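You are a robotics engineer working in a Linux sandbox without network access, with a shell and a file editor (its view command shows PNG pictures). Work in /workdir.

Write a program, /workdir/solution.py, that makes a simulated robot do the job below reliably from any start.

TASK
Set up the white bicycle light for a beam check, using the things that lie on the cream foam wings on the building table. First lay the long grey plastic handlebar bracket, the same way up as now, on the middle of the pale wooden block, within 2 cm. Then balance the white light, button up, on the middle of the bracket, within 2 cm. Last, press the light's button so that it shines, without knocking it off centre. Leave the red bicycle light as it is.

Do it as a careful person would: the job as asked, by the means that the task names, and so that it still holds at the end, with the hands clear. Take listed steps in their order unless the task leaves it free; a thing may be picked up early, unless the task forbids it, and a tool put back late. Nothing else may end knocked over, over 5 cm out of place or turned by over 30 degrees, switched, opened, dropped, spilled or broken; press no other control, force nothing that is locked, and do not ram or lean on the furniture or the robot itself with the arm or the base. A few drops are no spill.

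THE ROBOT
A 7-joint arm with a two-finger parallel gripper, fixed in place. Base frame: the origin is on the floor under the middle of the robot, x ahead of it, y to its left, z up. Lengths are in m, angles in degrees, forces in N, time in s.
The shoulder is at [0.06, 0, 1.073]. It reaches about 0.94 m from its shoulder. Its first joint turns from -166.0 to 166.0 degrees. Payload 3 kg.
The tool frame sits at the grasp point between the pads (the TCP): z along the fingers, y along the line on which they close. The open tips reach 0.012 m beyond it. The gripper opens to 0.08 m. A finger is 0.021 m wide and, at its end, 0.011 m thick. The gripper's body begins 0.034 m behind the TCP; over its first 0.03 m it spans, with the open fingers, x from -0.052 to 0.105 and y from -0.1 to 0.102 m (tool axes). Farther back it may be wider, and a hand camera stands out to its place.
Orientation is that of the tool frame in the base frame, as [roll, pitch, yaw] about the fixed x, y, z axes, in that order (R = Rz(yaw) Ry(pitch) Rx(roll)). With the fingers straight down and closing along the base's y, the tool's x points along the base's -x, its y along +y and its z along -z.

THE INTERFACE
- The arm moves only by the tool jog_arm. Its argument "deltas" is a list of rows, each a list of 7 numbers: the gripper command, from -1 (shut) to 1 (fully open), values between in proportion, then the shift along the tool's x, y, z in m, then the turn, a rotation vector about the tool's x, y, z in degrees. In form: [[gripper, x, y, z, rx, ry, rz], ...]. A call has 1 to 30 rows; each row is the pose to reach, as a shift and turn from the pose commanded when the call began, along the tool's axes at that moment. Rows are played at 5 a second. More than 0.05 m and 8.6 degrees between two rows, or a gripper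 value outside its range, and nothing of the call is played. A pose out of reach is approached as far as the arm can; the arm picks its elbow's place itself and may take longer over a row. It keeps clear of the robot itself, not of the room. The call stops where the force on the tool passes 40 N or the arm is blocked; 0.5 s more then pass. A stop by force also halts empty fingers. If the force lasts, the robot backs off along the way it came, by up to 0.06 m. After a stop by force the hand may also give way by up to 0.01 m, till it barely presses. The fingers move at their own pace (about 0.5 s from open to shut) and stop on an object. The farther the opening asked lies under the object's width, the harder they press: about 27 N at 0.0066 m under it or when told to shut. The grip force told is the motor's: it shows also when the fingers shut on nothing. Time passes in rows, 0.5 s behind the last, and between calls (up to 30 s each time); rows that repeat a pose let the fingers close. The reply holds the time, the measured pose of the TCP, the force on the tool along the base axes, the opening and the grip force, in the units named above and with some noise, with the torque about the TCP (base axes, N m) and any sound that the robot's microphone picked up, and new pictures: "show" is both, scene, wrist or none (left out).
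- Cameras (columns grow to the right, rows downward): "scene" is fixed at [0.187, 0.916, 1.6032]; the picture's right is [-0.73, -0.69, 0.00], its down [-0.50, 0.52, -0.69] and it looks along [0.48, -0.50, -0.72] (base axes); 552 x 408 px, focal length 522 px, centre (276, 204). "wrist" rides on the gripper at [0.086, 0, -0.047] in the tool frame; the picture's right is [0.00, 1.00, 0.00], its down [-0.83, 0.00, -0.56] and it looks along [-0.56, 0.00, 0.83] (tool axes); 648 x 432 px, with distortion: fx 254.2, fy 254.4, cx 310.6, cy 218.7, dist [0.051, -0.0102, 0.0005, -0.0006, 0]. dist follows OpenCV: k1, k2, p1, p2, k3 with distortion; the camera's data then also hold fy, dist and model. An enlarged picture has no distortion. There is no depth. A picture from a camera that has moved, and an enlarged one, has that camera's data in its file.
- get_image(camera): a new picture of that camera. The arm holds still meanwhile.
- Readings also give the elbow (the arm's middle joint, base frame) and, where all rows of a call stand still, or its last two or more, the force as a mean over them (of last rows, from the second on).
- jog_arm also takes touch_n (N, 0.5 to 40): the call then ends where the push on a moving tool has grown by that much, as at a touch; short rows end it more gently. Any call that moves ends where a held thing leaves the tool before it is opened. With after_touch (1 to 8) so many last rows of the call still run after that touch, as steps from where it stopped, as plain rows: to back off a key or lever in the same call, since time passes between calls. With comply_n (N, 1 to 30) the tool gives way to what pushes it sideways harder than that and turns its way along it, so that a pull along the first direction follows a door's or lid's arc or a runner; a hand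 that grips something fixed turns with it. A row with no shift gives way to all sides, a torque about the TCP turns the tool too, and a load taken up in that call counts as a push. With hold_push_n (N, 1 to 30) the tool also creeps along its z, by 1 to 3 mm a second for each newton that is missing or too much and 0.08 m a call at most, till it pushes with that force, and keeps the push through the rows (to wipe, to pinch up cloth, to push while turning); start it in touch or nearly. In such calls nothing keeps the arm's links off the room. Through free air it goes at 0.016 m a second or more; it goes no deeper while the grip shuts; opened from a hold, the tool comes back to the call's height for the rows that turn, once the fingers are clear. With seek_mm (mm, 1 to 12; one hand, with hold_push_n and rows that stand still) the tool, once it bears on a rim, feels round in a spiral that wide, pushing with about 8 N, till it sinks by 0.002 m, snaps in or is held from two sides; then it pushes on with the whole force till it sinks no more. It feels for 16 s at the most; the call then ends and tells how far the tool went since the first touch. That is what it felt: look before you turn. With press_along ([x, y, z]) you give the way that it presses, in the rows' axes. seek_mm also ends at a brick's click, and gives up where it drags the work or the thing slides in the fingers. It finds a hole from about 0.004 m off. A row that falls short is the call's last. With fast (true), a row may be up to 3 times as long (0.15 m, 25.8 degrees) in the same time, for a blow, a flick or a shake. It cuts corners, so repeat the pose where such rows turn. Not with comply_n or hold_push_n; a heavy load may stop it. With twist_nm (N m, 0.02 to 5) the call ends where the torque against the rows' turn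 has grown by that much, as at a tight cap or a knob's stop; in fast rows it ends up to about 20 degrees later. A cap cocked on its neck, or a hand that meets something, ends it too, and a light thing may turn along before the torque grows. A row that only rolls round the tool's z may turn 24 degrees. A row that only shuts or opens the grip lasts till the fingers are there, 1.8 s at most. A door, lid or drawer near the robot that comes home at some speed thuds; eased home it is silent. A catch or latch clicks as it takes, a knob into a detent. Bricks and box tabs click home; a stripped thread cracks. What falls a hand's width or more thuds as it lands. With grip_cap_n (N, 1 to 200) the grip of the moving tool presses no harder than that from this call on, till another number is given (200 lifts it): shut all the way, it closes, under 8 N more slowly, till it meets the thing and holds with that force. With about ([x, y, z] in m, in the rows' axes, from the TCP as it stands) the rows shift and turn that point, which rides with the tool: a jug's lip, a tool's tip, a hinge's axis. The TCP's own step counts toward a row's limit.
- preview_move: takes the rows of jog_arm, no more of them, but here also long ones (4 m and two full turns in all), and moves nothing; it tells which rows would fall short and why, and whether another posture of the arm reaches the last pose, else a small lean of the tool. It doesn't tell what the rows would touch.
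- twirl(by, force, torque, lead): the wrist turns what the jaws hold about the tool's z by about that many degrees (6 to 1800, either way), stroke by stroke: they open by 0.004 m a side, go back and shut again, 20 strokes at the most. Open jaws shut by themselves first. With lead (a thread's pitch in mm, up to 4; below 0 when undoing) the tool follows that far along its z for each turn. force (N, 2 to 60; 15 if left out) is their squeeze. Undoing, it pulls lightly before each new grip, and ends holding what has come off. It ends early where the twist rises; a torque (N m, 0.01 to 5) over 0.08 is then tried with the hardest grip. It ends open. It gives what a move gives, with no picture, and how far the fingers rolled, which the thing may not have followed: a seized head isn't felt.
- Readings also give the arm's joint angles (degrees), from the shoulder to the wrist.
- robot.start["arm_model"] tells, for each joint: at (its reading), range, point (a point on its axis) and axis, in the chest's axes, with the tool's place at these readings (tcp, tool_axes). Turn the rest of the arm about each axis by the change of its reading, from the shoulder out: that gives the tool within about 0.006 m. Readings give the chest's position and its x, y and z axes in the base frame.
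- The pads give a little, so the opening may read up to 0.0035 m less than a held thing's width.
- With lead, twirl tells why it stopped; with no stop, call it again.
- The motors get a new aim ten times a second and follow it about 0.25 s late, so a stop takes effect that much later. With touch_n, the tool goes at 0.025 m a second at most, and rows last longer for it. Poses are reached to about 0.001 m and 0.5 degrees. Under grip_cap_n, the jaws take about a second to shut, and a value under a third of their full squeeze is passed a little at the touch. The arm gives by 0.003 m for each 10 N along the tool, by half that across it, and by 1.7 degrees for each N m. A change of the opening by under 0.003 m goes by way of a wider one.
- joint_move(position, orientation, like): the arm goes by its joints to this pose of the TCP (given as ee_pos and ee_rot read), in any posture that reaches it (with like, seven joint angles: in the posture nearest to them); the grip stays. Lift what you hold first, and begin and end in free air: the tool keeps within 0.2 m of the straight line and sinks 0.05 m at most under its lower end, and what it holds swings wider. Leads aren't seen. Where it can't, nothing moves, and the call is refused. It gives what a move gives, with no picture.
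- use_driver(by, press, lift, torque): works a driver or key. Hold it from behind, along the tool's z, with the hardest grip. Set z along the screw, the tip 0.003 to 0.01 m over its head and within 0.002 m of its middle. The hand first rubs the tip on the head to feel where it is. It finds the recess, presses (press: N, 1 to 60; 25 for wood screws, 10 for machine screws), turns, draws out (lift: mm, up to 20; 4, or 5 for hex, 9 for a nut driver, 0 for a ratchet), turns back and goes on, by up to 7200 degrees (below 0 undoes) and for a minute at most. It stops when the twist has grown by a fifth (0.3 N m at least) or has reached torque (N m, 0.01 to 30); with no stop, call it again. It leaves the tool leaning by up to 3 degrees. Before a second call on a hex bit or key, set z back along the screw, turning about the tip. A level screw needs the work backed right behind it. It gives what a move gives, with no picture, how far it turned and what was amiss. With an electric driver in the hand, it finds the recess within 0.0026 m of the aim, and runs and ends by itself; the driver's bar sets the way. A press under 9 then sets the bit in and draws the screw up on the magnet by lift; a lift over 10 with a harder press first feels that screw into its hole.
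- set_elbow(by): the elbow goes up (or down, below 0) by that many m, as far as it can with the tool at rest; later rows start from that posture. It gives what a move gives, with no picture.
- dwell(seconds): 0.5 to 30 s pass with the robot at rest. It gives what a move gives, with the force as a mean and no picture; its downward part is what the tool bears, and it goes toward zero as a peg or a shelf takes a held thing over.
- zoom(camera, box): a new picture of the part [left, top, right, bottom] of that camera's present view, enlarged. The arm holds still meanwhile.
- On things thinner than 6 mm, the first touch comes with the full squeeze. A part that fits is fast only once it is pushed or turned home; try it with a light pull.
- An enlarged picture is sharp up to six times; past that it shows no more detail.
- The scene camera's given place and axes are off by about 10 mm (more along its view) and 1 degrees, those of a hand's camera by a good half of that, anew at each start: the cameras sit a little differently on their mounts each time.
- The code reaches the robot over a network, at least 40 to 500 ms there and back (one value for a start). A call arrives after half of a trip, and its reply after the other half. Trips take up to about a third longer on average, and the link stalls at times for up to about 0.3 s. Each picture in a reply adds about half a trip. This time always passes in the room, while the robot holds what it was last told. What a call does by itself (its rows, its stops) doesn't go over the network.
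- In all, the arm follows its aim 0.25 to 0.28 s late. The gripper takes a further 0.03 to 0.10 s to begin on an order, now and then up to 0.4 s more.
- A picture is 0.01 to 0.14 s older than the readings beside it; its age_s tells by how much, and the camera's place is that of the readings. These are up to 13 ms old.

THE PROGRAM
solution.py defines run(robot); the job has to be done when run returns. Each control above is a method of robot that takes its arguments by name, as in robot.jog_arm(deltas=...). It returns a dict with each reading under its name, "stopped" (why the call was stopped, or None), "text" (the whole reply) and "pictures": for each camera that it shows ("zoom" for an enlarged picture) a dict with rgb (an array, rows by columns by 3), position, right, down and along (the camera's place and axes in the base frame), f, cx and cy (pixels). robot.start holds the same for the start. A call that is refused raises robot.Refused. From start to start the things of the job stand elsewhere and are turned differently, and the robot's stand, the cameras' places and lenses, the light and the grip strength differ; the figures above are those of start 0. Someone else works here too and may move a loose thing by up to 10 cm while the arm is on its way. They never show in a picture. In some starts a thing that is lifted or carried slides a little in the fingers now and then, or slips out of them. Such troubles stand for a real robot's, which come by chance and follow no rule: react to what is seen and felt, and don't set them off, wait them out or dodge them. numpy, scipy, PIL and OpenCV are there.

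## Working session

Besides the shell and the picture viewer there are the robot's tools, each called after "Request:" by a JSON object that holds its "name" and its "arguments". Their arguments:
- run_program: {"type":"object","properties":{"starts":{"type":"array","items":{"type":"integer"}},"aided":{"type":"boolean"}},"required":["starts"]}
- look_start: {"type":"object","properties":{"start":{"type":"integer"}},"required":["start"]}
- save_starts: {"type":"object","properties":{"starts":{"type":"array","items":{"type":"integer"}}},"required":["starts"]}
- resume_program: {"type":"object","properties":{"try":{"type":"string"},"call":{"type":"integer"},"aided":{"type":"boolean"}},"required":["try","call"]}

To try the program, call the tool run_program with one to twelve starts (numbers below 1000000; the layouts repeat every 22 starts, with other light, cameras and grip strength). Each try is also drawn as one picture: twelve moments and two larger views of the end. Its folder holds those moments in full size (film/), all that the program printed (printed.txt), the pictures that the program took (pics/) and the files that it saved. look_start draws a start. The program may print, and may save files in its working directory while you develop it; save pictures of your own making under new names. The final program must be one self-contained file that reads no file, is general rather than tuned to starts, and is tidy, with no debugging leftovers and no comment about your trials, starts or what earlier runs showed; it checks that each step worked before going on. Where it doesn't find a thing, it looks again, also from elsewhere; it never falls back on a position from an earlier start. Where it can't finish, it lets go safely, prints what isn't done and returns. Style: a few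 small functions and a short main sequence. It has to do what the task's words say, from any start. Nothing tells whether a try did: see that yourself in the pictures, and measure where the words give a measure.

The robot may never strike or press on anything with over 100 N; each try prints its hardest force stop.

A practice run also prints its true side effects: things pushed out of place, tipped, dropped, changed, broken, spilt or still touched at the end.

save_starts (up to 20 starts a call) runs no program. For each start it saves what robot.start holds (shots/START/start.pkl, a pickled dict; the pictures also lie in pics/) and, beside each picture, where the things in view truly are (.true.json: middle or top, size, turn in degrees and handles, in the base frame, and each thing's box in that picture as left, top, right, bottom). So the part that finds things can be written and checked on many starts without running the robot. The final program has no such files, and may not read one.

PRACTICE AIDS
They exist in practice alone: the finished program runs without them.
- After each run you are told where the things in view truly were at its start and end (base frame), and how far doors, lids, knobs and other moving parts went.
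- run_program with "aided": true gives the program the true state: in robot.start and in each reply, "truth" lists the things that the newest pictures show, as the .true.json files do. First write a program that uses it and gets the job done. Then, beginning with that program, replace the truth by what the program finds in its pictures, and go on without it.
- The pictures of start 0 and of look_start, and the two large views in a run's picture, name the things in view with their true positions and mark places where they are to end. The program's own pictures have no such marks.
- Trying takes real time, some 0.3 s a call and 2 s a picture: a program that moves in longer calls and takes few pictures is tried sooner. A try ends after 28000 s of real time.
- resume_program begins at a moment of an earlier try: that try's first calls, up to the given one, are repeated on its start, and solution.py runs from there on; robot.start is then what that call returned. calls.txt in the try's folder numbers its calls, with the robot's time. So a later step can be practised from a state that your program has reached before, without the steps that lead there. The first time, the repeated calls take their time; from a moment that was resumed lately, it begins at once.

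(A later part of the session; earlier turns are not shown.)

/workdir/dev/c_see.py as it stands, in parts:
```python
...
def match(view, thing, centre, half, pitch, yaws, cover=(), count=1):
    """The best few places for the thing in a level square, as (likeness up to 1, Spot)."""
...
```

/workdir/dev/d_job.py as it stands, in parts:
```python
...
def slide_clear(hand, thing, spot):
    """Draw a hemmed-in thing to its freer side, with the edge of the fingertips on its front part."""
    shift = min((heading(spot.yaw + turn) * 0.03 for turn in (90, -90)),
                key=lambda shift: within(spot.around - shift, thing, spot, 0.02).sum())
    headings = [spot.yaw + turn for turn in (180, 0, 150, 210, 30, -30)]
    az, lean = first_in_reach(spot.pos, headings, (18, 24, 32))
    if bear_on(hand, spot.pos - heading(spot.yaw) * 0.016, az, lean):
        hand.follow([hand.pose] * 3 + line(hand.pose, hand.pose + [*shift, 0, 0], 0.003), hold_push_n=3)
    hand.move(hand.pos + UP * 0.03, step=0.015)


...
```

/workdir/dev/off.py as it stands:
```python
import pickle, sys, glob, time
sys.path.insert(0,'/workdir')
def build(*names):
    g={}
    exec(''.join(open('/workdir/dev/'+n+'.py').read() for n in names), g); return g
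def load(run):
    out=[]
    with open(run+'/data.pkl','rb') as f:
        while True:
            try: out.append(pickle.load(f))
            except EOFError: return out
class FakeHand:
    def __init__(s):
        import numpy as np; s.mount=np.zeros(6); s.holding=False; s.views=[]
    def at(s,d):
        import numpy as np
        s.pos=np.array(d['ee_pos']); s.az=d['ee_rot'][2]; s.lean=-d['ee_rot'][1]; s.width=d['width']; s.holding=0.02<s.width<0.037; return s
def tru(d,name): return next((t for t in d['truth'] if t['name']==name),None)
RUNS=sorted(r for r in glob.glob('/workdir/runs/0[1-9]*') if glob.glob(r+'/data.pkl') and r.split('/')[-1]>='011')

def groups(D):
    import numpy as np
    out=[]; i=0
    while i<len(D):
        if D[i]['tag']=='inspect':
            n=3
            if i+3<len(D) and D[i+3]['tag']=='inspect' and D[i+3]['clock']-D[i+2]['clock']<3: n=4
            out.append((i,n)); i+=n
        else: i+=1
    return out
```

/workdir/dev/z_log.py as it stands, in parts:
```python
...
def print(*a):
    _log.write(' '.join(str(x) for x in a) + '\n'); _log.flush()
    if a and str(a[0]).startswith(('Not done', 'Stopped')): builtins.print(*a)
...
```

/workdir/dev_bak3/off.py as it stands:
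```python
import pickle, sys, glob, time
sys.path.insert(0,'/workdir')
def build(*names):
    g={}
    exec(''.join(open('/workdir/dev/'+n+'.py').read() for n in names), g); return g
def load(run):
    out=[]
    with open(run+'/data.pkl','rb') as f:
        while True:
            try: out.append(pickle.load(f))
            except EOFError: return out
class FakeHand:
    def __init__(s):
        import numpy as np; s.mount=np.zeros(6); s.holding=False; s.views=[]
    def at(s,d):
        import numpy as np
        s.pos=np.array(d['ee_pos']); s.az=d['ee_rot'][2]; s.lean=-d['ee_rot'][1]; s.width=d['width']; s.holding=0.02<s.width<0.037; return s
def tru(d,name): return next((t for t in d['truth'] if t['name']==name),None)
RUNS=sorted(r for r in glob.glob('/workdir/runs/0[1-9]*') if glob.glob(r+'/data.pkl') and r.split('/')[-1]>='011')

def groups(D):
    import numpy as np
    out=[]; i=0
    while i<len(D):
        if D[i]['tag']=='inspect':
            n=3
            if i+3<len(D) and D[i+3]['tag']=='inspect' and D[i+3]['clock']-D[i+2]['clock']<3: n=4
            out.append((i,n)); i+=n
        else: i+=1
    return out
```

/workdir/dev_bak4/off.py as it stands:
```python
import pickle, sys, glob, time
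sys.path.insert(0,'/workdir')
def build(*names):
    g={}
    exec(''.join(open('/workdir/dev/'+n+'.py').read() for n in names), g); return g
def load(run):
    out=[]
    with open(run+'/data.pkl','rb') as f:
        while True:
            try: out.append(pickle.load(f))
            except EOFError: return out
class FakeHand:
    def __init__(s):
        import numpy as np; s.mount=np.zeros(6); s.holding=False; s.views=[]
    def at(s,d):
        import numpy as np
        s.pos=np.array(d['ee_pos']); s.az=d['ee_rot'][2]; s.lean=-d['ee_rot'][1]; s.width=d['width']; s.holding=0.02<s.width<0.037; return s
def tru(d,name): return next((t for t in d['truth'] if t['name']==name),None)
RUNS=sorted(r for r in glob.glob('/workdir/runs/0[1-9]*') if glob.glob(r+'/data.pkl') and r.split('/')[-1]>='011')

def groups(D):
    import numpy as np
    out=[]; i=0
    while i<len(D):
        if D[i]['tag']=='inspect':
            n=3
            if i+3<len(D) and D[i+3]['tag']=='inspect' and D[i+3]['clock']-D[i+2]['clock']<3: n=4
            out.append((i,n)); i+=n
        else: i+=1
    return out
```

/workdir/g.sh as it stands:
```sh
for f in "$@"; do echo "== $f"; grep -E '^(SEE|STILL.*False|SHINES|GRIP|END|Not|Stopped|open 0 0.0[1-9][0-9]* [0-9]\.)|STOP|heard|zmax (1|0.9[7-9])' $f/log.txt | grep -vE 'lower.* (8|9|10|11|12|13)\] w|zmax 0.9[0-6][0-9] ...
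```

View /workdir/v/m.png

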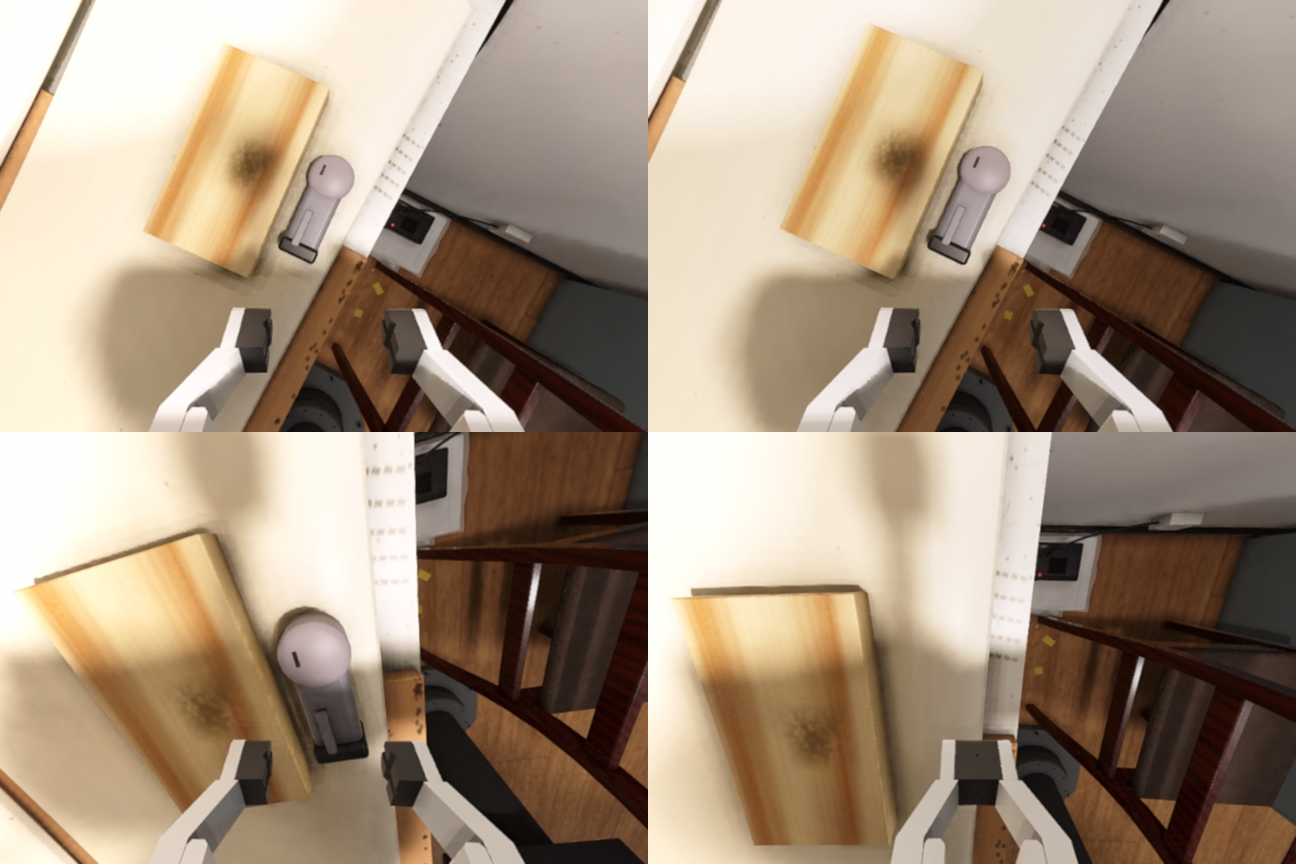

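```bash
cd /workdir; sed -i 's/heading(spot.yaw + turn) \* 0.03 for turn in (90, -90)/heading(spot.yaw + turn) * 0.014 for turn in (90, -90)/; s/Draw a hemmed-in thing to its freer side, with the edge of the fingertips on its front part./Draw a hemmed-in thing a finger'"'"'s thickness to its freer side, with the fingertips on its front./' dev/d_job.py; grep -n -A10 'def slide_clear' dev/d_job.py; cat dev/a_head.py dev/b_motion.py dev/c_see.py dev/d_job.py dev/z_log.py dev/x7.py > solution.py; python3 -c "import ast;ast.parse(open('solution.py').read())"
```

```text
36:def slide_clear(hand, thing, spot):
37-    """Draw a hemmed-in thing a finger's thickness to its freer side, with the fingertips on its front."""
38-    shift = min((heading(spot.yaw + turn) * 0.014 for turn in (90, -90)),
39-                key=lambda shift: within(spot.around - shift, thing, spot, 0.02).sum())
40-    headings = [spot.yaw + turn for turn in (180, 0, 150, 210, 30, -30)]
41-    az, lean = first_in_reach(spot.pos, headings, (18, 24, 32))
42-    if bear_on(hand, spot.pos - heading(spot.yaw) * 0.016, az, lean):
43-        hand.follow([hand.pose] * 3 + line(hand.pose, hand.pose + [*shift, 0, 0], 0.003), hold_push_n=3)
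44-    hand.move(hand.pos + UP * 0.03, step=0.015)
45-
46-
```

Request:
{"name": "run_program", "arguments": {"starts": [2,27], "aided": true}}

```text
start 2: the program ran to its end; ended at 270 s after 141 calls; force stops 0; side effects: light bracket tipped; light bracket on the floor; picture: runs/040_start2/film.png
truly, at the start (base frame, m): handlebar bracket middle [0.454, 0.7, 0.902], turned -90.0 degrees; spruce block middle [0.779, 0.436, 0.901], turned -176.0 degrees; white bicycle light middle [0.451, 0.473, 0.898], turned -146.0 degrees; white light button middle [0.448, 0.472, 0.908], slid to -0.0 (shut 0.0, open 0.001); blue battery pack middle [0.293, 0.379, 0.915], turned -96.0 degrees; rubber strap middle [0.403, 0.446, 0.894], turned to 0.2 degrees (shut -85.0, open 85.0); balance lead middle [0.202, 0.374, 0.911], turned to -0.1 degrees (shut -80.0, open 80.0); foam wing middle [0.289, 0.482, 0.884], turned -90.0 degrees; red battery lead middle [0.214, 0.395, 0.9], turned to -0.5 degrees (shut -70.0, open 70.0); black battery lead middle [0.179, 0.416, 0.902], turned to 0.0 degrees (shut -80.0, open 80.0); red battery lead middle [0.149, 0.414, 0.925], turned to -0.0 degrees (shut -80.0, open 80.0)
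truly, at the end (base frame, m): spruce block middle [0.779, 0.443, 0.901], turned -176.0 degrees; white bicycle light middle [0.451, 0.473, 0.898], turned -146.0 degrees; white light button middle [0.448, 0.472, 0.908], slid to -0.0 (shut 0.0, open 0.001); rubber strap middle [0.403, 0.446, 0.894], turned to 0.2 degrees (shut -85.0, open 85.0); white battery pack middle [0.344, 0.539, 0.904], turned -88.0 degrees; red light button middle [0.675, 0.7, 0.91], slid to -0.0 (shut 0.0, open 0.001); red bicycle light middle [0.672, 0.7, 0.9], turned 0.0 degrees; foam wing middle [0.289, 0.482, 0.884], turned -90.0 degrees; rubber strap middle [0.727, 0.681, 0.896], turned to 0.2 degrees (shut -85.0, open 85.0); blue battery pack middle [0.303, 0.657, 0.914], turned -94.0 degrees; fibreboard building board middle [0.373, 0.605, 0.874], turned -90.0 degrees; blue battery pack middle [0.293, 0.379, 0.915], turned -96.0 degrees; foam wing middle [0.285, 0.738, 0.883], turned -90.0 degrees; balance lead middle [0.227, 0.535, 0.9], turned to -1.4 degrees (shut -80.0, open 80.0); black battery lead middle [0.208, 0.525, 0.89], turned to 0.0 degrees (shut -80.0, open 80.0); black battery lead middle [0.225, 0.658, 0.899], turned to -0.2 degrees (shut -70.0, open 70.0)
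truly, parts that move: white light button slides from 0 (shut) to 1 (open) mm: -0 at the start, -0 to -0 on the way, -0 at the end; rubber strap turns from -85 (shut) to 85 (open) degrees: 0.2 at the start, 0.2 to 0.2 on the way, 0.2 at the end; balance lead turns from -80 (shut) to 80 (open) degrees: -0.1 at the start, -1.4 to -0 on the way, -1.4 at the end; red battery lead turns from -70 (shut) to 70 (open) degrees: -0.5 at the start, -0.6 to -0.5 on the way, -0.6 at the end; black battery lead turns from -80 (shut) to 80 (open) degrees: 0 at the start, 0 to 0 on the way, 0 at the end; red battery lead turns from -80 (shut) to 80 (open) degrees: -0 at the start, -0 to -0 on the way, -0 at the end; balance lead turns from -80 (shut) to 80 (open) degrees: -0.9 at the start, -1.4 to -0.9 on the way, -1.4 at the end; black battery lead turns from -80 (shut) to 80 (open) degrees: 0 at the start, 0 to 0 on the way, 0 at the end
Stopped: the bracket is out of reach
Not done: the bracket is not on the middle of the wooden block.
Not done: the white light is not on the middle of the bracket.
Not done: the white light is not switched on.

start 27: the program ran to its end; ended at 1373 s after 859 calls; force stops 0; side effects: light bracket tipped; light bracket on the floor; picture: runs/040_start27/film.png
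truly, at the start (base frame, m): handlebar bracket middle [0.491, 0.633, 0.903], turned -90.0 degrees; spruce block middle [0.64, 0.41, 0.9], turned 0.0 degrees; white bicycle light middle [0.523, 0.338, 0.902], turned 97.0 degrees; white light button middle [0.522, 0.342, 0.912], slid to -0.0 (shut 0.0, open 0.001); rubber strap middle [0.52, 0.392, 0.894], turned to 0.2 degrees (shut -85.0, open 85.0); blue battery pack middle [0.293, 0.329, 0.915], turned -96.0 degrees; foam wing middle [0.289, 0.432, 0.884], turned -90.0 degrees; black battery lead middle [0.217, 0.331, 0.898], turned to -0.3 degrees (shut -70.0, open 70.0); balance lead middle [0.202, 0.324, 0.911], turned to -0.1 degrees (shut -80.0, open 80.0)
truly, at the end (base frame, m): spruce block middle [0.642, 0.426, 0.899], turned -5.0 degrees; white bicycle light middle [0.646, 0.404, 0.917], turned -149.0 degrees; white light button middle [0.643, 0.403, 0.927], slid to -0.0 (shut 0.0, open 0.001); rubber strap middle [0.597, 0.379, 0.913], turned to 0.4 degrees (shut -85.0, open 85.0); red light button middle [0.675, 0.65, 0.91], slid to -0.0 (shut 0.0, open 0.001); red bicycle light middle [0.672, 0.65, 0.9], turned 0.0 degrees; rubber strap middle [0.727, 0.631, 0.896], turned to 0.2 degrees (shut -85.0, open 85.0); white battery pack middle [0.344, 0.49, 0.904], turned -88.0 degrees; foam wing middle [0.289, 0.432, 0.884], turned -90.0 degrees; blue battery pack middle [0.303, 0.607, 0.914], turned -94.0 degrees; fibreboard building board middle [0.373, 0.555, 0.874], turned -90.0 degrees; foam wing middle [0.285, 0.688, 0.883], turned -90.0 degrees; black battery lead middle [0.263, 0.479, 0.892], turned to -0.5 degrees (shut -70.0, open 70.0); thread spool middle [0.618, 0.872, 1.078], turned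 -43.0 degrees; terminal block middle [0.448, 0.865, 1.069], turned -22.0 degrees; blue battery pack middle [0.293, 0.329, 0.915], turned -96.0 degrees
truly, parts that move: white light button slides from 0 (shut) to 1 (open) mm: -0 at the start, -0 to 1.2 on the way, -0 at the end; rubber strap turns from -85 (shut) to 85 (open) degrees: 0.2 at the start, 0.1 to 0.4 on the way, 0.4 at the end; black battery lead turns from -70 (shut) to 70 (open) degrees: -0.3 at the start, -0.5 to -0.1 on the way, -0.5 at the end; balance lead turns from -80 (shut) to 80 (open) degrees: -0.1 at the start, -4.1 to -0.1 on the way, -2.2 at the end; black battery lead turns from -70 (shut) to 70 (open) degrees: -0.4 at the start, -0.5 to -0.4 on the way, -0.5 at the end; balance lead turns from -80 (shut) to 80 (open) degrees: -0.9 at the start, -1.2 to -0.9 on the way, -1.2 at the end; red battery lead turns from -70 (shut) to 70 (open) degrees: -0.5 at the start, -1 to -0.2 on the way, -0.6 at the end; black battery lead turns from -70 (shut) to 70 (open) degrees: -0.3 at the start, -2.4 to -0.3 on the way, -2.4 at the end
Stopped: the bracket is out of reach
Not done: the bracket is not on the middle of the wooden block.
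Not done: the white light is not on the middle of the bracket.
Not done: the white light is not switched on.
```

```bash
cd /workdir; sh g.sh runs/040*
```

```text
== runs/040_start2
SEE woode 74 [0 1 2] 0;SEE white 91 [0 2 0] 0;SEE brack 83 [1 2 2] 0
GRIP [.455 .695 .911] az 436 skew -14 turn 180 lean 20 liked 14;put [.777 .369 .926] az 4 ln 20 e [0 -1 1] w .0272 37.2 TOUCH ;END drop bracket ([.782, .369, .906], -177.0, 'TILT', 0);SEE brack 80 [1 2 -2] -1 | woode 85 [.782 .443 .91 ] 184 err [3 0 0] 0
GRIP [.775 .367 .91 ] az 348 skew -14 turn 180 lean 15 crowd .78 liked 14;take [.775 .367 .91 ] az -12 ln 15 e [1 0 15] w .0464 .3 TOUCH ;SEE brack 80 [0 1 0] -1 | woode 84 [.78 .443 .912] 184 err [1 0 2] 0
GRIP [.775 .37 .912] az 362 skew 0 turn 180 lean 10 crowd .98 liked 14;take [.775 .37 .912] az 2 ln 10 e [0 1 14] w .0464 .0 TOUCH ;END before slide bracket ([.782, .369, .906], -177.0, 'TILT', 0);bear_on [.803 .371 .924] az 2 ln 18 e [2 -1 8] w .0 24.2 TOUCH ;slide_clear [.806 .356 .961] az 2 ln 18 e [-1 -1 0] w .0 23.6 ['heard: thud, thud'];END after slide bracket ([.737, .187, .035], 180.0, 'TILT', 38);SEE woode 85 [1 0 0] 0;SEE brack 54 [.722 .685 .894] 158 
GRIP None liked 14
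GRIP None liked 0;Stopped: the bracket is out of reach;Not done: the bracket is not on the middle of the wooden block.;Not done: the white light is not on the middle of the bracket.;Not done: the white light is not switched on.;
== runs/040_start27
SEE woode 79 [1 0 -3] -2;SEE ;SEE side None [0, 0, 0, 0];SEE woode 70 [-1 0 -3] -2;SEE side None [47, 50, 51, 51];SEE (brack 47);SEE side None [50, 51, 53, 54];SEE white 75 [0 -1 0] 1 | brack 52 [.591 .378 .908] 180 err [100 -255 -3] -90;SEE brack 82 [0 0 1] 0
GRIP [.491 .626 .908] az 270 skew 0 turn 0 lean 0 liked 0;put [.632 .343 .917] az 178 ln 0 e [2 -2 5] w .0269 33.4 TOUCH ;END drop bracket ([.641, .342, .905], 178.0, 'TILT', 3);SEE brack 85 [0 -1 -1] 0 | woode 85 [.641 .417 .908] -2 err [0 0 0] -2
GRIP [.634 .337 .909] az 358 skew 0 turn 180 lean 5 crowd .80 liked 0;lower [.635 .406 .914] az 30 ln 5 e [1 1 14] w .027 33.4 TOUCH ;SEE white 59 [0 -1 0] -5 | brack 88 [.642 .409 .928] 210 err [0 -1 0] 0 | woode 78 [.643 .417 .906] -2 err [2 0 -2] -2
GRIP [.523 .337 .908] az 278 skew 0 turn 180 lean 0 liked 0;carry [.64 .352 1. ] az -2 ln 0 e [-3 -2 4] w .0291 32.9 zmax 1.000 rows 20 ;put [.64 .352 .917] az -2 ln 0 e [1 0 7] w .0291 32.7 TOUCH ;END drop white light ([.642, .353, .902], -175.0, 'TILT', 3);SEE white 89 [1 -1 0] 1 | brack 82 [.643 .418 .928] 210 err [0 -2 1] 0 | woode 80 [.642 .417 .908] -2 err [1 0 0] -2
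GRIP [.643 .352 .908] az 366 skew 0 turn 180 lean 0 crowd 1.00 liked 0;STILL white light False .18 err [89 -5 1] 7;SEE brack 75 [0 -3 1] 0 | woode 73 [.643 .415 .91 ] -2 err [2 -2 2] -2;SEE side None [54, 54, 56, 58];SEE white 85 [-1 -1 1] 1
GRIP [.553 .356 .908] az 360 skew 0 turn 180 lean 0 liked 0;take [.553 .356 .908] az 0 ln 0 e [1 0 14] w .0476 .0 TOUCH ;SEE white 86 [0 -1 1] 1
GRIP [.554 .356 .908] az 374 skew 14 turn 180 lean 0 liked 0;lower [.642 .409 .935] az 30 ln 0 e [0 0 17] w .0286 32.6 TOUCH ;SEE brack 87 [-1 -1 1] 1 | woode 67 [.642 .426 .906] 356 err [1 1 -2] 0;SEE side (array([.642, .4 , .936]), 306, 'err [-2 -1 -2] 88 tilt 88') [88, 89, 94, 95];bear_on [.64 .402 .946] az -54 ln 24 e [-1 1 7] w .0001 22.6 TOUCH ;tip_back [.625 .422 .941] az -54 ln 24 e [0 1 7] w .0001 22.4 TOUCH ;SEE white 93 [0 -1 1] 1 | brack 79 [.633 .442 .926] 210 err [0 -2 0] -1
GRIP [.635 .415 .924] az 386 skew 0 turn 180 lean 0 liked 0;take [.635 .415 .924] az 26 ln 0 e [1 0 14] w .048 .1 TOUCH ;SEE white 93 [0 -1 -1] 0 | brack 80 [.634 .443 .926] 210 err [0 -1 0] -1
GRIP [.642 .418 .922] az 400 skew 14 turn 180 lean 0 crowd .63 liked 0;take [.642 .418 .922] az 40 ln 0 e [1 -1 16] w .0481 .2 TOUCH ;SEE white 94 [0 -1 -1] 0 | brack 79 [.633 .444 .926] 210 err [-1 -1 0] -1
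GRIP [.632 .408 .922] az 372 skew -14 turn 180 lean 0 crowd .58 liked 0;take [.632 .408 .922] az 12 ln 0 e [2 0 16] w .0482 .0 TOUCH ;END before slide white light ([.638, .412, .917], -154.0, 'TILT', 3);bear_on [.657 .421 .934] az 26 ln 18 e [-1 0 6] w .0 25.1 TOUCH ;END after slide white light ([.645, .4, .918], -155.0, 'TILT', 3);SEE white 92 [0 -1 0] -1 | brack 86 [.633 .443 .926] 210 err [0 -1 0] -1
GRIP [.625 .443 .924] az 376 skew -14 turn 180 lean 15 liked 0;take [.625 .443 .924] az 16 ln 15 e [-1 2 13] w .046 .1 TOUCH ;SEE white 89 [0 0 0] -1 | brack 84 [.633 .443 .926] 210 err [0 -1 0] -1 | woode 71 [.641 .426 .906] 354 err [-1 1 -2] -2
GRIP [.625 .443 .922] az 390 skew 0 turn 180 lean 0 liked 0;take [.625 .443 .922] az 30 ln 0 e [0 1 15] w .046 .0 TOUCH ;SEE white 90 [-1 -1 0] -1 | brack 82 [.633 .443 .928] 210 err [0 -1 2] -1 | woode 70 [.641 .425 .906] 354 err [-1 0 -2] -2
GRIP [.654 .455 .924] az 390 skew 0 turn 180 lean 0 liked 0;take [.654 .455 .924] az 30 ln 0 e [0 1 13] w .0538 .0 TOUCH ;SEE white 90 [0 -1 0] -1 | brack 82 [.633 .443 .928] 210 err [0 -1 2] -1 | woode 71 [.643 .426 .906] 354 err [1 1 -2] -2
GRIP [.624 .442 .924] az 404 skew 14 turn 180 lean 0 crowd .12 liked 0;take [.624 .442 .924] az 44 ln 0 e [-1 0 13] w .0459 .0 TOUCH ;END before slide bracket ([.633, .444, .918], -149.0, 'TILT', 3);bear_on [.651 .453 .938] az 30 ln 18 e [0 0 5] w .0001 25.7 TOUCH ;END after slide bracket ([.627, .457, .917], -148.0, 'TILT', 3);SEE white 88 [0 0 0] -1 | brack 84 [.626 .455 .926] 212 err [-1 -2 1] 0 | woode 60 [.643 .424 .906] 354 err [1 -1 -2] -2
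GRIP [.647 .468 .922] az 406 skew 14 turn 180 lean 0 liked 0;lower [.664 .437 .913] az 31 ln 0 e [-1 0 28] w .0345 32.4 TOUCH ;lower [.664 .437 .913] az 31 ln 0 e [-1 0 28] w .0345 32.3 TOUCH ;lower [.664 .437 .913] az 31 ln 0 e [-1 0 28] w .0345 33.1 TOUCH ;SEE woode 52 [-25 108 -26] -174;SEE white 76 [0 0 0] -1;travel [.517 .479 1.134] az 44 ln 34 e [-1 3 -1] w .0 25.2 STOP the held thing left the too ['heard: thud'];SEE white 91 [1 0 0] -1 | brack 64 [.525 .488 .904] 220 err [0 -2 -1] -1 | woode 75 [.643 .425 .906] 354 err [1 0 -2] -2;SEE (white 51) | brack 80 [.525 .49 .904] 220 err [0 0 -1] -1;SEE white 68 [0 1 0] -1 | brack 83 [.525 .489 .906] 222 err [0 -1 1] 1 | woode 69 [.641 .425 .906] 354 err [-1 0 -2] -2
GRIP [.52 .484 .902] az 402 skew 0 turn 180 lean 0 liked 0;lower [.637 .421 .913] az 31 ln 0 e [1 0 27] w .0272 32.7 TOUCH ['heard: click'];lower [.637 .421 .913] az 31 ln 0 e [1 0 27] w .0272 32.2 TOUCH ;lower [.637 .421 .913] az 31 ln 0 e [1 0 27] w .0272 33.2 TOUCH ;SEE (woode 51);SEE (white 50);SEE white 76 [0 0 0] -3 | woode 55 [.646 .424 .906] 354 err [4 -1 -2] -2;SEE (woode 50);SEE (brack 47);travel [.592 .384 1.011] az 36 ln 34 e [0 -1 0] w .0001 24.7 STOP the held thing left the too ;SEE white 91 [0 -1 0] -1 | brack 66 [.509 .536 .902] 218 err [1 -3 -1] 1 | woode 75 [.643 .426 .906] 354 err [1 1 -2] -2;SEE white 69 [-1 0 0] 1 | brack 66 [.508 .538 .901] 216 err [0 -1 -2] -1;SEE brack 82 [-1 -1 1] -1
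GRIP [.501 .534 .9 ] az 396 skew 0 turn 180 lean 0 liked 0;travel [.59 .395 1.009] az 31 ln 0 e [0 1 -52] w .0002 25.7 STOP the held thing left the too ;SEE white 88 [1 -1 -1] -1 | brack 81 [.578 .413 .93 ] 222 err [0 -1 0] 1 tilt 11 | woode 72 [.642 .415 .906] 174 err [0 -10 -2] 17
GRIP [.572 .408 .926] az 402 skew 0 turn 180 lean 0 liked 0;lower [.637 .422 .94 ] az 31 ln 0 e [0 2 3] w .0273 33.0 ['heard: click'];lower [.637 .422 .913] az 31 ln 0 e [0 2 31] w .0272 33.0 TOUCH ['heard: click'];lower [.637 .422 .913] az 31 ln 0 e [0 1 30] w .0272 32.8 TOUCH ['heard: click'];lower [.637 .422 .913] az 31 ln 0 e [0 1 30] w .0272 33.1 TOUCH ['heard: click'];SEE woode 53 [-24 105 -24] -173;SEE white 77 [0 0 1] 1;SEE white 91 [0 -1 -1] 1 | woode 75 [.644 .425 .906] 354 err [2 -1 -2] -1;SEE white 82 [0 -1 -1] -1 | woode 63 [.641 .416 .906] 176 err [-1 -10 -2] -179;SEE white 86 [0 0 -1] -1 | woode 77 [.642 .425 .906] 354 err [0 -1 -2] -1;SEE brack 81 [0 -2 1] 0
GRIP [.511 .273 .896] az 358 skew 0 turn 180 lean 0 liked 0;take [.511 .273 .896] az -2 ln 0 e [-1 -1 9] w .0457 .1 TOUCH ;SEE brack 83 [0 -2 -1] 0
GRIP [.511 .272 .894] az 372 skew 14 turn 180 lean 0 liked 0;take [.511 .272 .894] az 12 ln 0 e [-1 0 11] w .0458 .0 TOUCH ;SEE brack 83 [-1 -1 1] 0
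GRIP [.51 .273 .896] az 344 skew -14 turn 180 lean 0 liked 0;take [.51 .273 .896] az -16 ln 0 e [0 1 10] w .0457 .0 TOUCH ;END before slide bracket ([.518, .274, .891], 178.0, 'TILT', 0);bear_on [.538 .272 .91 ] az -2 ln 18 e [-2 0 6] w .0 25.4 TOUCH ;slide_clear [.537 .258 .945] az -2 ln 18 e [0 0 -1] w .0 25.6 ['heard: thud, thud'];END after slide bracket ([.388, -.11, .017], -34.0, 'TILT', 90);SEE ;SEE ;SEE brack 53 [.723 .634 .894] 162 
GRIP None liked 0
GRIP None liked 0;Stopped: the bracket is out of reach;Not done: the bracket is not on the middle of the wooden block.;Not done: the white light is not on the middle of the bracket.;Not done: the white light is not switched on.;
```

```bash
cd /workdir; cat dev/t31.py | head -40; echo; python3 - <<'E'
import glob,re,collections
H={'b':collections.Counter(),'l':collections.Counter()}
for f in sorted(glob.glob('runs/0[23]*/log.txt')):
    L=open(f).read().split('\n'); prev=False
    for l in L:
        m=re.match(r'go +[\d.]+ lower .* e \[ *(-?\d+) +(-?\d+) +(-?\d+)\] w ([\d.]+).*STOP +the force',l)
        if m and not prev:
            H['l' if 0.0281<float(m[4])<0.031 else 'b'][int(m[3])-8]+=1
        prev=bool(m)
for k in H: print(k,sorted(H[k].items()))
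E
```

```text
# offline carry planning on true layouts
from off import *
import json,cv2,numpy as np
G=build('a_head','b_motion','c_see','d_job'); globals().update(G)
from mont import mont
def truth(s):
    T={}
    for f in glob.glob(f'/workdir/shots/{s}/pics/*.true.json'):
        d=json.load(open(f))
        for t in (d if isinstance(d,list) else d.get('things',d)):
            T[(t['name'],tuple(t['centre']))]=t
    return list(T.values())
def top(t):
    c=np.array(t['centre']); a,b,h=t['size']
    xs,ys=np.meshgrid(np.arange(-a/2,a/2+1e-4,0.004),np.arange(-b/2,b/2+1e-4,0.004))
    return c+np.outer(xs,heading(t['yaw']))+np.outer(ys,heading(t['yaw']+90))+UP*h/2
class FH:
    holding=True
    def __init__(s,g): s.pose=np.array([*g.pos,g.az,g.lean]); s.log=[]
    pos=property(lambda s:s.pose[:3]); az=property(lambda s:s.pose[3]); lean=property(lambda s:s.pose[4])
    def follow(s,path,**k): s.log+=list(path); s.pose=np.array(path[-1]); return True
def draw(T,logs,s):
    im=np.full((400,400,3),230,np.uint8); c=np.mean([t['centre'] for t in T if t['name'] in('spruce block','white bicycle light','handlebar bracket')],0)
    px=lambda p:(int(200+(p[0]-c[0])*550),int(200-(p[1]-c[1])*550))
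    for t in T:
        if 'size' in t and max(t['size'])<0.2:
            a,b,h=t['size']; q=[np.array(t['centre'])+heading(t['yaw'])*a/2*i+heading(t['yaw']+90)*b/2*j for i,j in((1,1),(1,-1),(-1,-1),(-1,1))]
            cv2.polylines(im,[np.int32([px(p) for p in q])],True,(200,0,0) if 'red' in t['name'] else (0,0,0),1)
    for log,g,th in logs:
        for p in log:
            m=p[:3]+heading(p[3])*g.ahead; d=heading(p[3]+g.turn); k=np.clip((p[2]-g.pos[2]-0.028)/0.06,0,1)
            cv2.line(im,px(m-d*th.length/2),px(m+d*(th.length/2+th.strap)),(int(255*k),int(170*(1-k)),200*(th is BRACKET)),1); cv2.circle(im,px(m),2,(0,0,0),-1)
    e=c+inward*(edge-c@inward); d=np.array([inward[1],-inward[0],0]); cv2.line(im,px(e-d),px(e+d),(0,0,255),2)
    cv2.putText(im,str(s),(5,25),0,.8,(255,0,0),2); return im
ims=[]
def EDGE(T,inward):
    w=[np.array(t['centre'])@inward-0.05 for t in T if t['name']=='blue battery pack']+[np.array(t['centre'])@inward-0.21 for t in T if t['name']=='white battery pack']
    return min(w) if w else 0.28
for s in range(22):
    T=truth(s); N={BLOCK:'spruce block',BRACKET:'handlebar bracket',LIGHT:'white bicycle light'}

b [(-1, 1), (0, 2), (1, 3), (2, 3), (3, 6), (4, 1), (5, 2), (7, 1), (10, 1), (11, 1)]
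l [(0, 4), (1, 5), (2, 4), (3, 3), (4, 1), (5, 1), (9, 1)]
```

```bash
cd /workdir; grep -n -B16 -A8 'lower \[0.642 0.409 0.935\]' runs/040_start27/log.txt | cut -c1-150; cat dev/off.py | head -40; python3 - <<'E'
import pickle
from PIL import Image
D=[]
with open('runs/040_start27/data.pkl','rb') as f:
    try:
        while 1: D.append(pickle.load(f))
    except EOFError: pass
print([(i,d['tag'][:4],int(d['clock'])) for i,d in enumerate(D)][25:75])
E
```

```text
152-go 437.6 travel [0.505 0.321 0.985] az 36 ln 34 e [-1  1 -1] w 0.0476 0.0   
153-go 439.2 inspect [0.5   0.262 0.985] az 36 ln 34 e [ 0 -1  0] w 0.0476 0.0   
154-go 441.0 inspect [0.553 0.357 0.985] az 36 ln 34 e [ 1 -1  0] w 0.0476 0.2   
155-go 442.9 inspect [0.446 0.337 0.985] az 36 ln 34 e [ 2  1 -3] w 0.0476 0.0   
156-SEE white 86 [0.554 0.356 0.91 ] 180 err [ 0 -1  1] 1 tilt 3
157-GRIP [0.554 0.356 0.908] az 374 skew 14 turn 180 lean 0 ahead 0.000 crowd 0.00 liked 0
158-open 0.048 0.0476 0.0 
159-go 450.4 travel [0.448 0.338 1.   ] az 36 ln 34 e [-2 -2  1] w 0.0476 0.0   
160-go 453.7 travel [0.554 0.356 0.963] az 14 ln 0 e [ 2 -2  0] w 0.0476 0.0   
161-go 455.6 take [0.554 0.356 0.936] az 14 ln 0 e [-2  1  0] w 0.0476 0.1   
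162-go 457.6 take [0.554 0.356 0.908] az 14 ln 0 e [0 0 1] w 0.0476 0.1   
163-open 0 0.029 33.0 
164-go 461.2 carry [0.546 0.354 0.956] az 30 ln 0 e [ 0  0 -1] w 0.0283 33.6 zmax 0.956 rows 5  
165-go 462.7 carry [0.594 0.382 0.96 ] az 30 ln 0 e [-1  1  1] w 0.0283 33.1 zmax 0.960 rows 3  
166-STILL bracket True 0.30 err [ -1 -16   1] 3 tilt 3
167-go 466.3 carry [0.642 0.409 0.96 ] az 30 ln 0 e [ 1  0 -2] w 0.0283 32.8 zmax 0.960 rows 13  
168:go 467.7 lower [0.642 0.409 0.935] az 30 ln 0 e [ 0  0 17] w 0.0286 32.6  STOP  the force on the tool chang 
169-open 0.034 0.0332 0.1 
170-open 0.047 0.0474 0.0 
171-go 471.9 let_go [0.642 0.41  0.982] az 30 ln 0 e [0 0 0] w 0.0474 0.0   
172-go 473.1 travel [0.642 0.409 1.02 ] az 30 ln 0 e [1 0 0] w 0.0474 0.0   
173-go 476.4 travel [0.593 0.375 1.02 ] az 35 ln 34 e [1 1 0] w 0.0474 0.1   
174-go 478.0 inspect [0.588 0.316 1.02 ] az 35 ln 34 e [ 0  1 -1] w 0.0474 0.0   
175-go 479.8 inspect [0.643 0.41  1.02 ] az 35 ln 34 e [-4 -2  2] w 0.0474 0.1   
176-go 481.6 inspect [0.536 0.391 1.02 ] az 35 ln 34 e [ 3 -2  0] w 0.0474 0.1   
import pickle, sys, glob, time
sys.path.insert(0,'/workdir')
def build(*names):
    g={}
    exec(''.join(open('/workdir/dev/'+n+'.py').read() for n in names), g); return g
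def load(run):
    out=[]
    with open(run+'/data.pkl','rb') as f:
        while True:
            try: out.append(pickle.load(f))
            except EOFError: return out
class FakeHand:
    def __init__(s):
        import numpy as np; s.mount=np.zeros(6); s.holding=False; s.views=[]
    def at(s,d):
        import numpy as np
        s.pos=np.array(d['ee_pos']); s.az=d['ee_rot'][2]; s.lean=-d['ee_rot'][1]; s.width=d['width']; s.holding=0.02<s.width<0.037; return s
def tru(d,name): return next((t for t in d['truth'] if t['name']==name),None)
RUNS=sorted(r for r in glob.glob('/workdir/runs/0[1-9]*') if glob.glob(r+'/data.pkl') and r.split('/')[-1]>='011')

def groups(D):
    import numpy as np
    out=[]; i=0
    while i<len(D):
        if D[i]['tag']=='inspect':
            n=3
            if i+3<len(D) and D[i+3]['tag']=='inspect' and D[i+3]['clock']-D[i+2]['clock']<3: n=4
            out.append((i,n)); i+=n
        else: i+=1
    return out
[(25, 'surv', 159), (26, 'surv', 162), (27, 'surv', 166), (28, 'surv', 169), (29, 'surv', 172), (30, 'insp', 183), (31, 'insp', 185), (32, 'insp', 187), (33, 'insp', 189), (34, 'insp', 206), (35, 'insp', 207), (36, 'insp', 209), (37, 'stil', 220), (38, 'insp', 244), (39, 'insp', 246), (40, 'insp', 247), (41, 'insp', 249), (42, 'stil', 260), (43, 'stil', 267), (44, 'insp', 281), (45, 'insp', 283), (46, 'insp', 284), (47, 'insp', 286), (48, 'stil', 298), (49, 'insp', 322), (50, 'insp', 324), (51, 'insp', 325), (52, 'insp', 327), (53, 'stil', 339), (54, 'insp', 343), (55, 'insp', 345), (56, 'insp', 347), (57, 'insp', 348), (58, 'surv', 378), (59, 'surv', 383), (60, 'surv', 388), (61, 'surv', 390), (62, 'surv', 395), (63, 'surv', 397), (64, 'surv', 400), (65, 'insp', 409), (66, 'insp', 411), (67, 'insp', 413), (68, 'insp', 414), (69, 'stil',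 427), (70, 'insp', 437), (71, 'insp', 439), (72, 'insp', 441), (73, 'insp', 442), (74, 'stil', 462)]
```

```bash
cd /workdir; python3 - <<'E'
import glob,re,collections
H=collections.defaultdict(list)
for f in sorted(glob.glob('runs/0[234]*/log.txt')):
    if f<'runs/025': continue
    L=open(f).read().split('\n')
    for i,l in enumerate(L):
        m=re.match(r'STILL (.*) (True|False) ([-\d.]+) err \[ *(-?\d+) +(-?\d+) +(-?\d+)\]',l)
        if m:
            held='carry' in L[i-1]
            e=(int(m[4])**2+int(m[5])**2)**.5
            H[m[1],held,'moved' if e>7 else 'there'].append((float(m[3]),int(e)) if e>7 else float(m[3]))
for k in sorted(H): print(k,len(H[k]),sorted(H[k])[:14] if k[2]=='there' else sorted(H[k]))
E
```

```text
('bracket', False, 'moved') 2 [(0.12, 56), (0.36, 51)]
('bracket', False, 'there') 43 [0.6, 0.6, 0.61, 0.61, 0.62, 0.64, 0.65, 0.66, 0.68, 0.68, 0.68, 0.68, 0.69, 0.7]
('bracket', True, 'moved') 5 [(0.3, 16), (0.48, 18), (0.53, 15), (0.56, 12), (0.67, 9)]
('bracket', True, 'there') 18 [0.74, 0.76, 0.78, 0.79, 0.8, 0.8, 0.87, 0.88, 0.88, 0.89, 0.9, 0.9, 0.92, 0.92]
('white light', False, 'moved') 2 [(0.08, 56), (0.18, 89)]
('white light', False, 'there') 42 [0.57, 0.6, 0.6, 0.62, 0.64, 0.68, 0.68, 0.68, 0.68, 0.69, 0.7, 0.7, 0.71, 0.72]
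('wooden block', True, 'there') 24 [0.49, 0.57, 0.6, 0.7, 0.7, 0.71, 0.71, 0.72, 0.72, 0.76, 0.77, 0.77, 0.78, 0.78]
```

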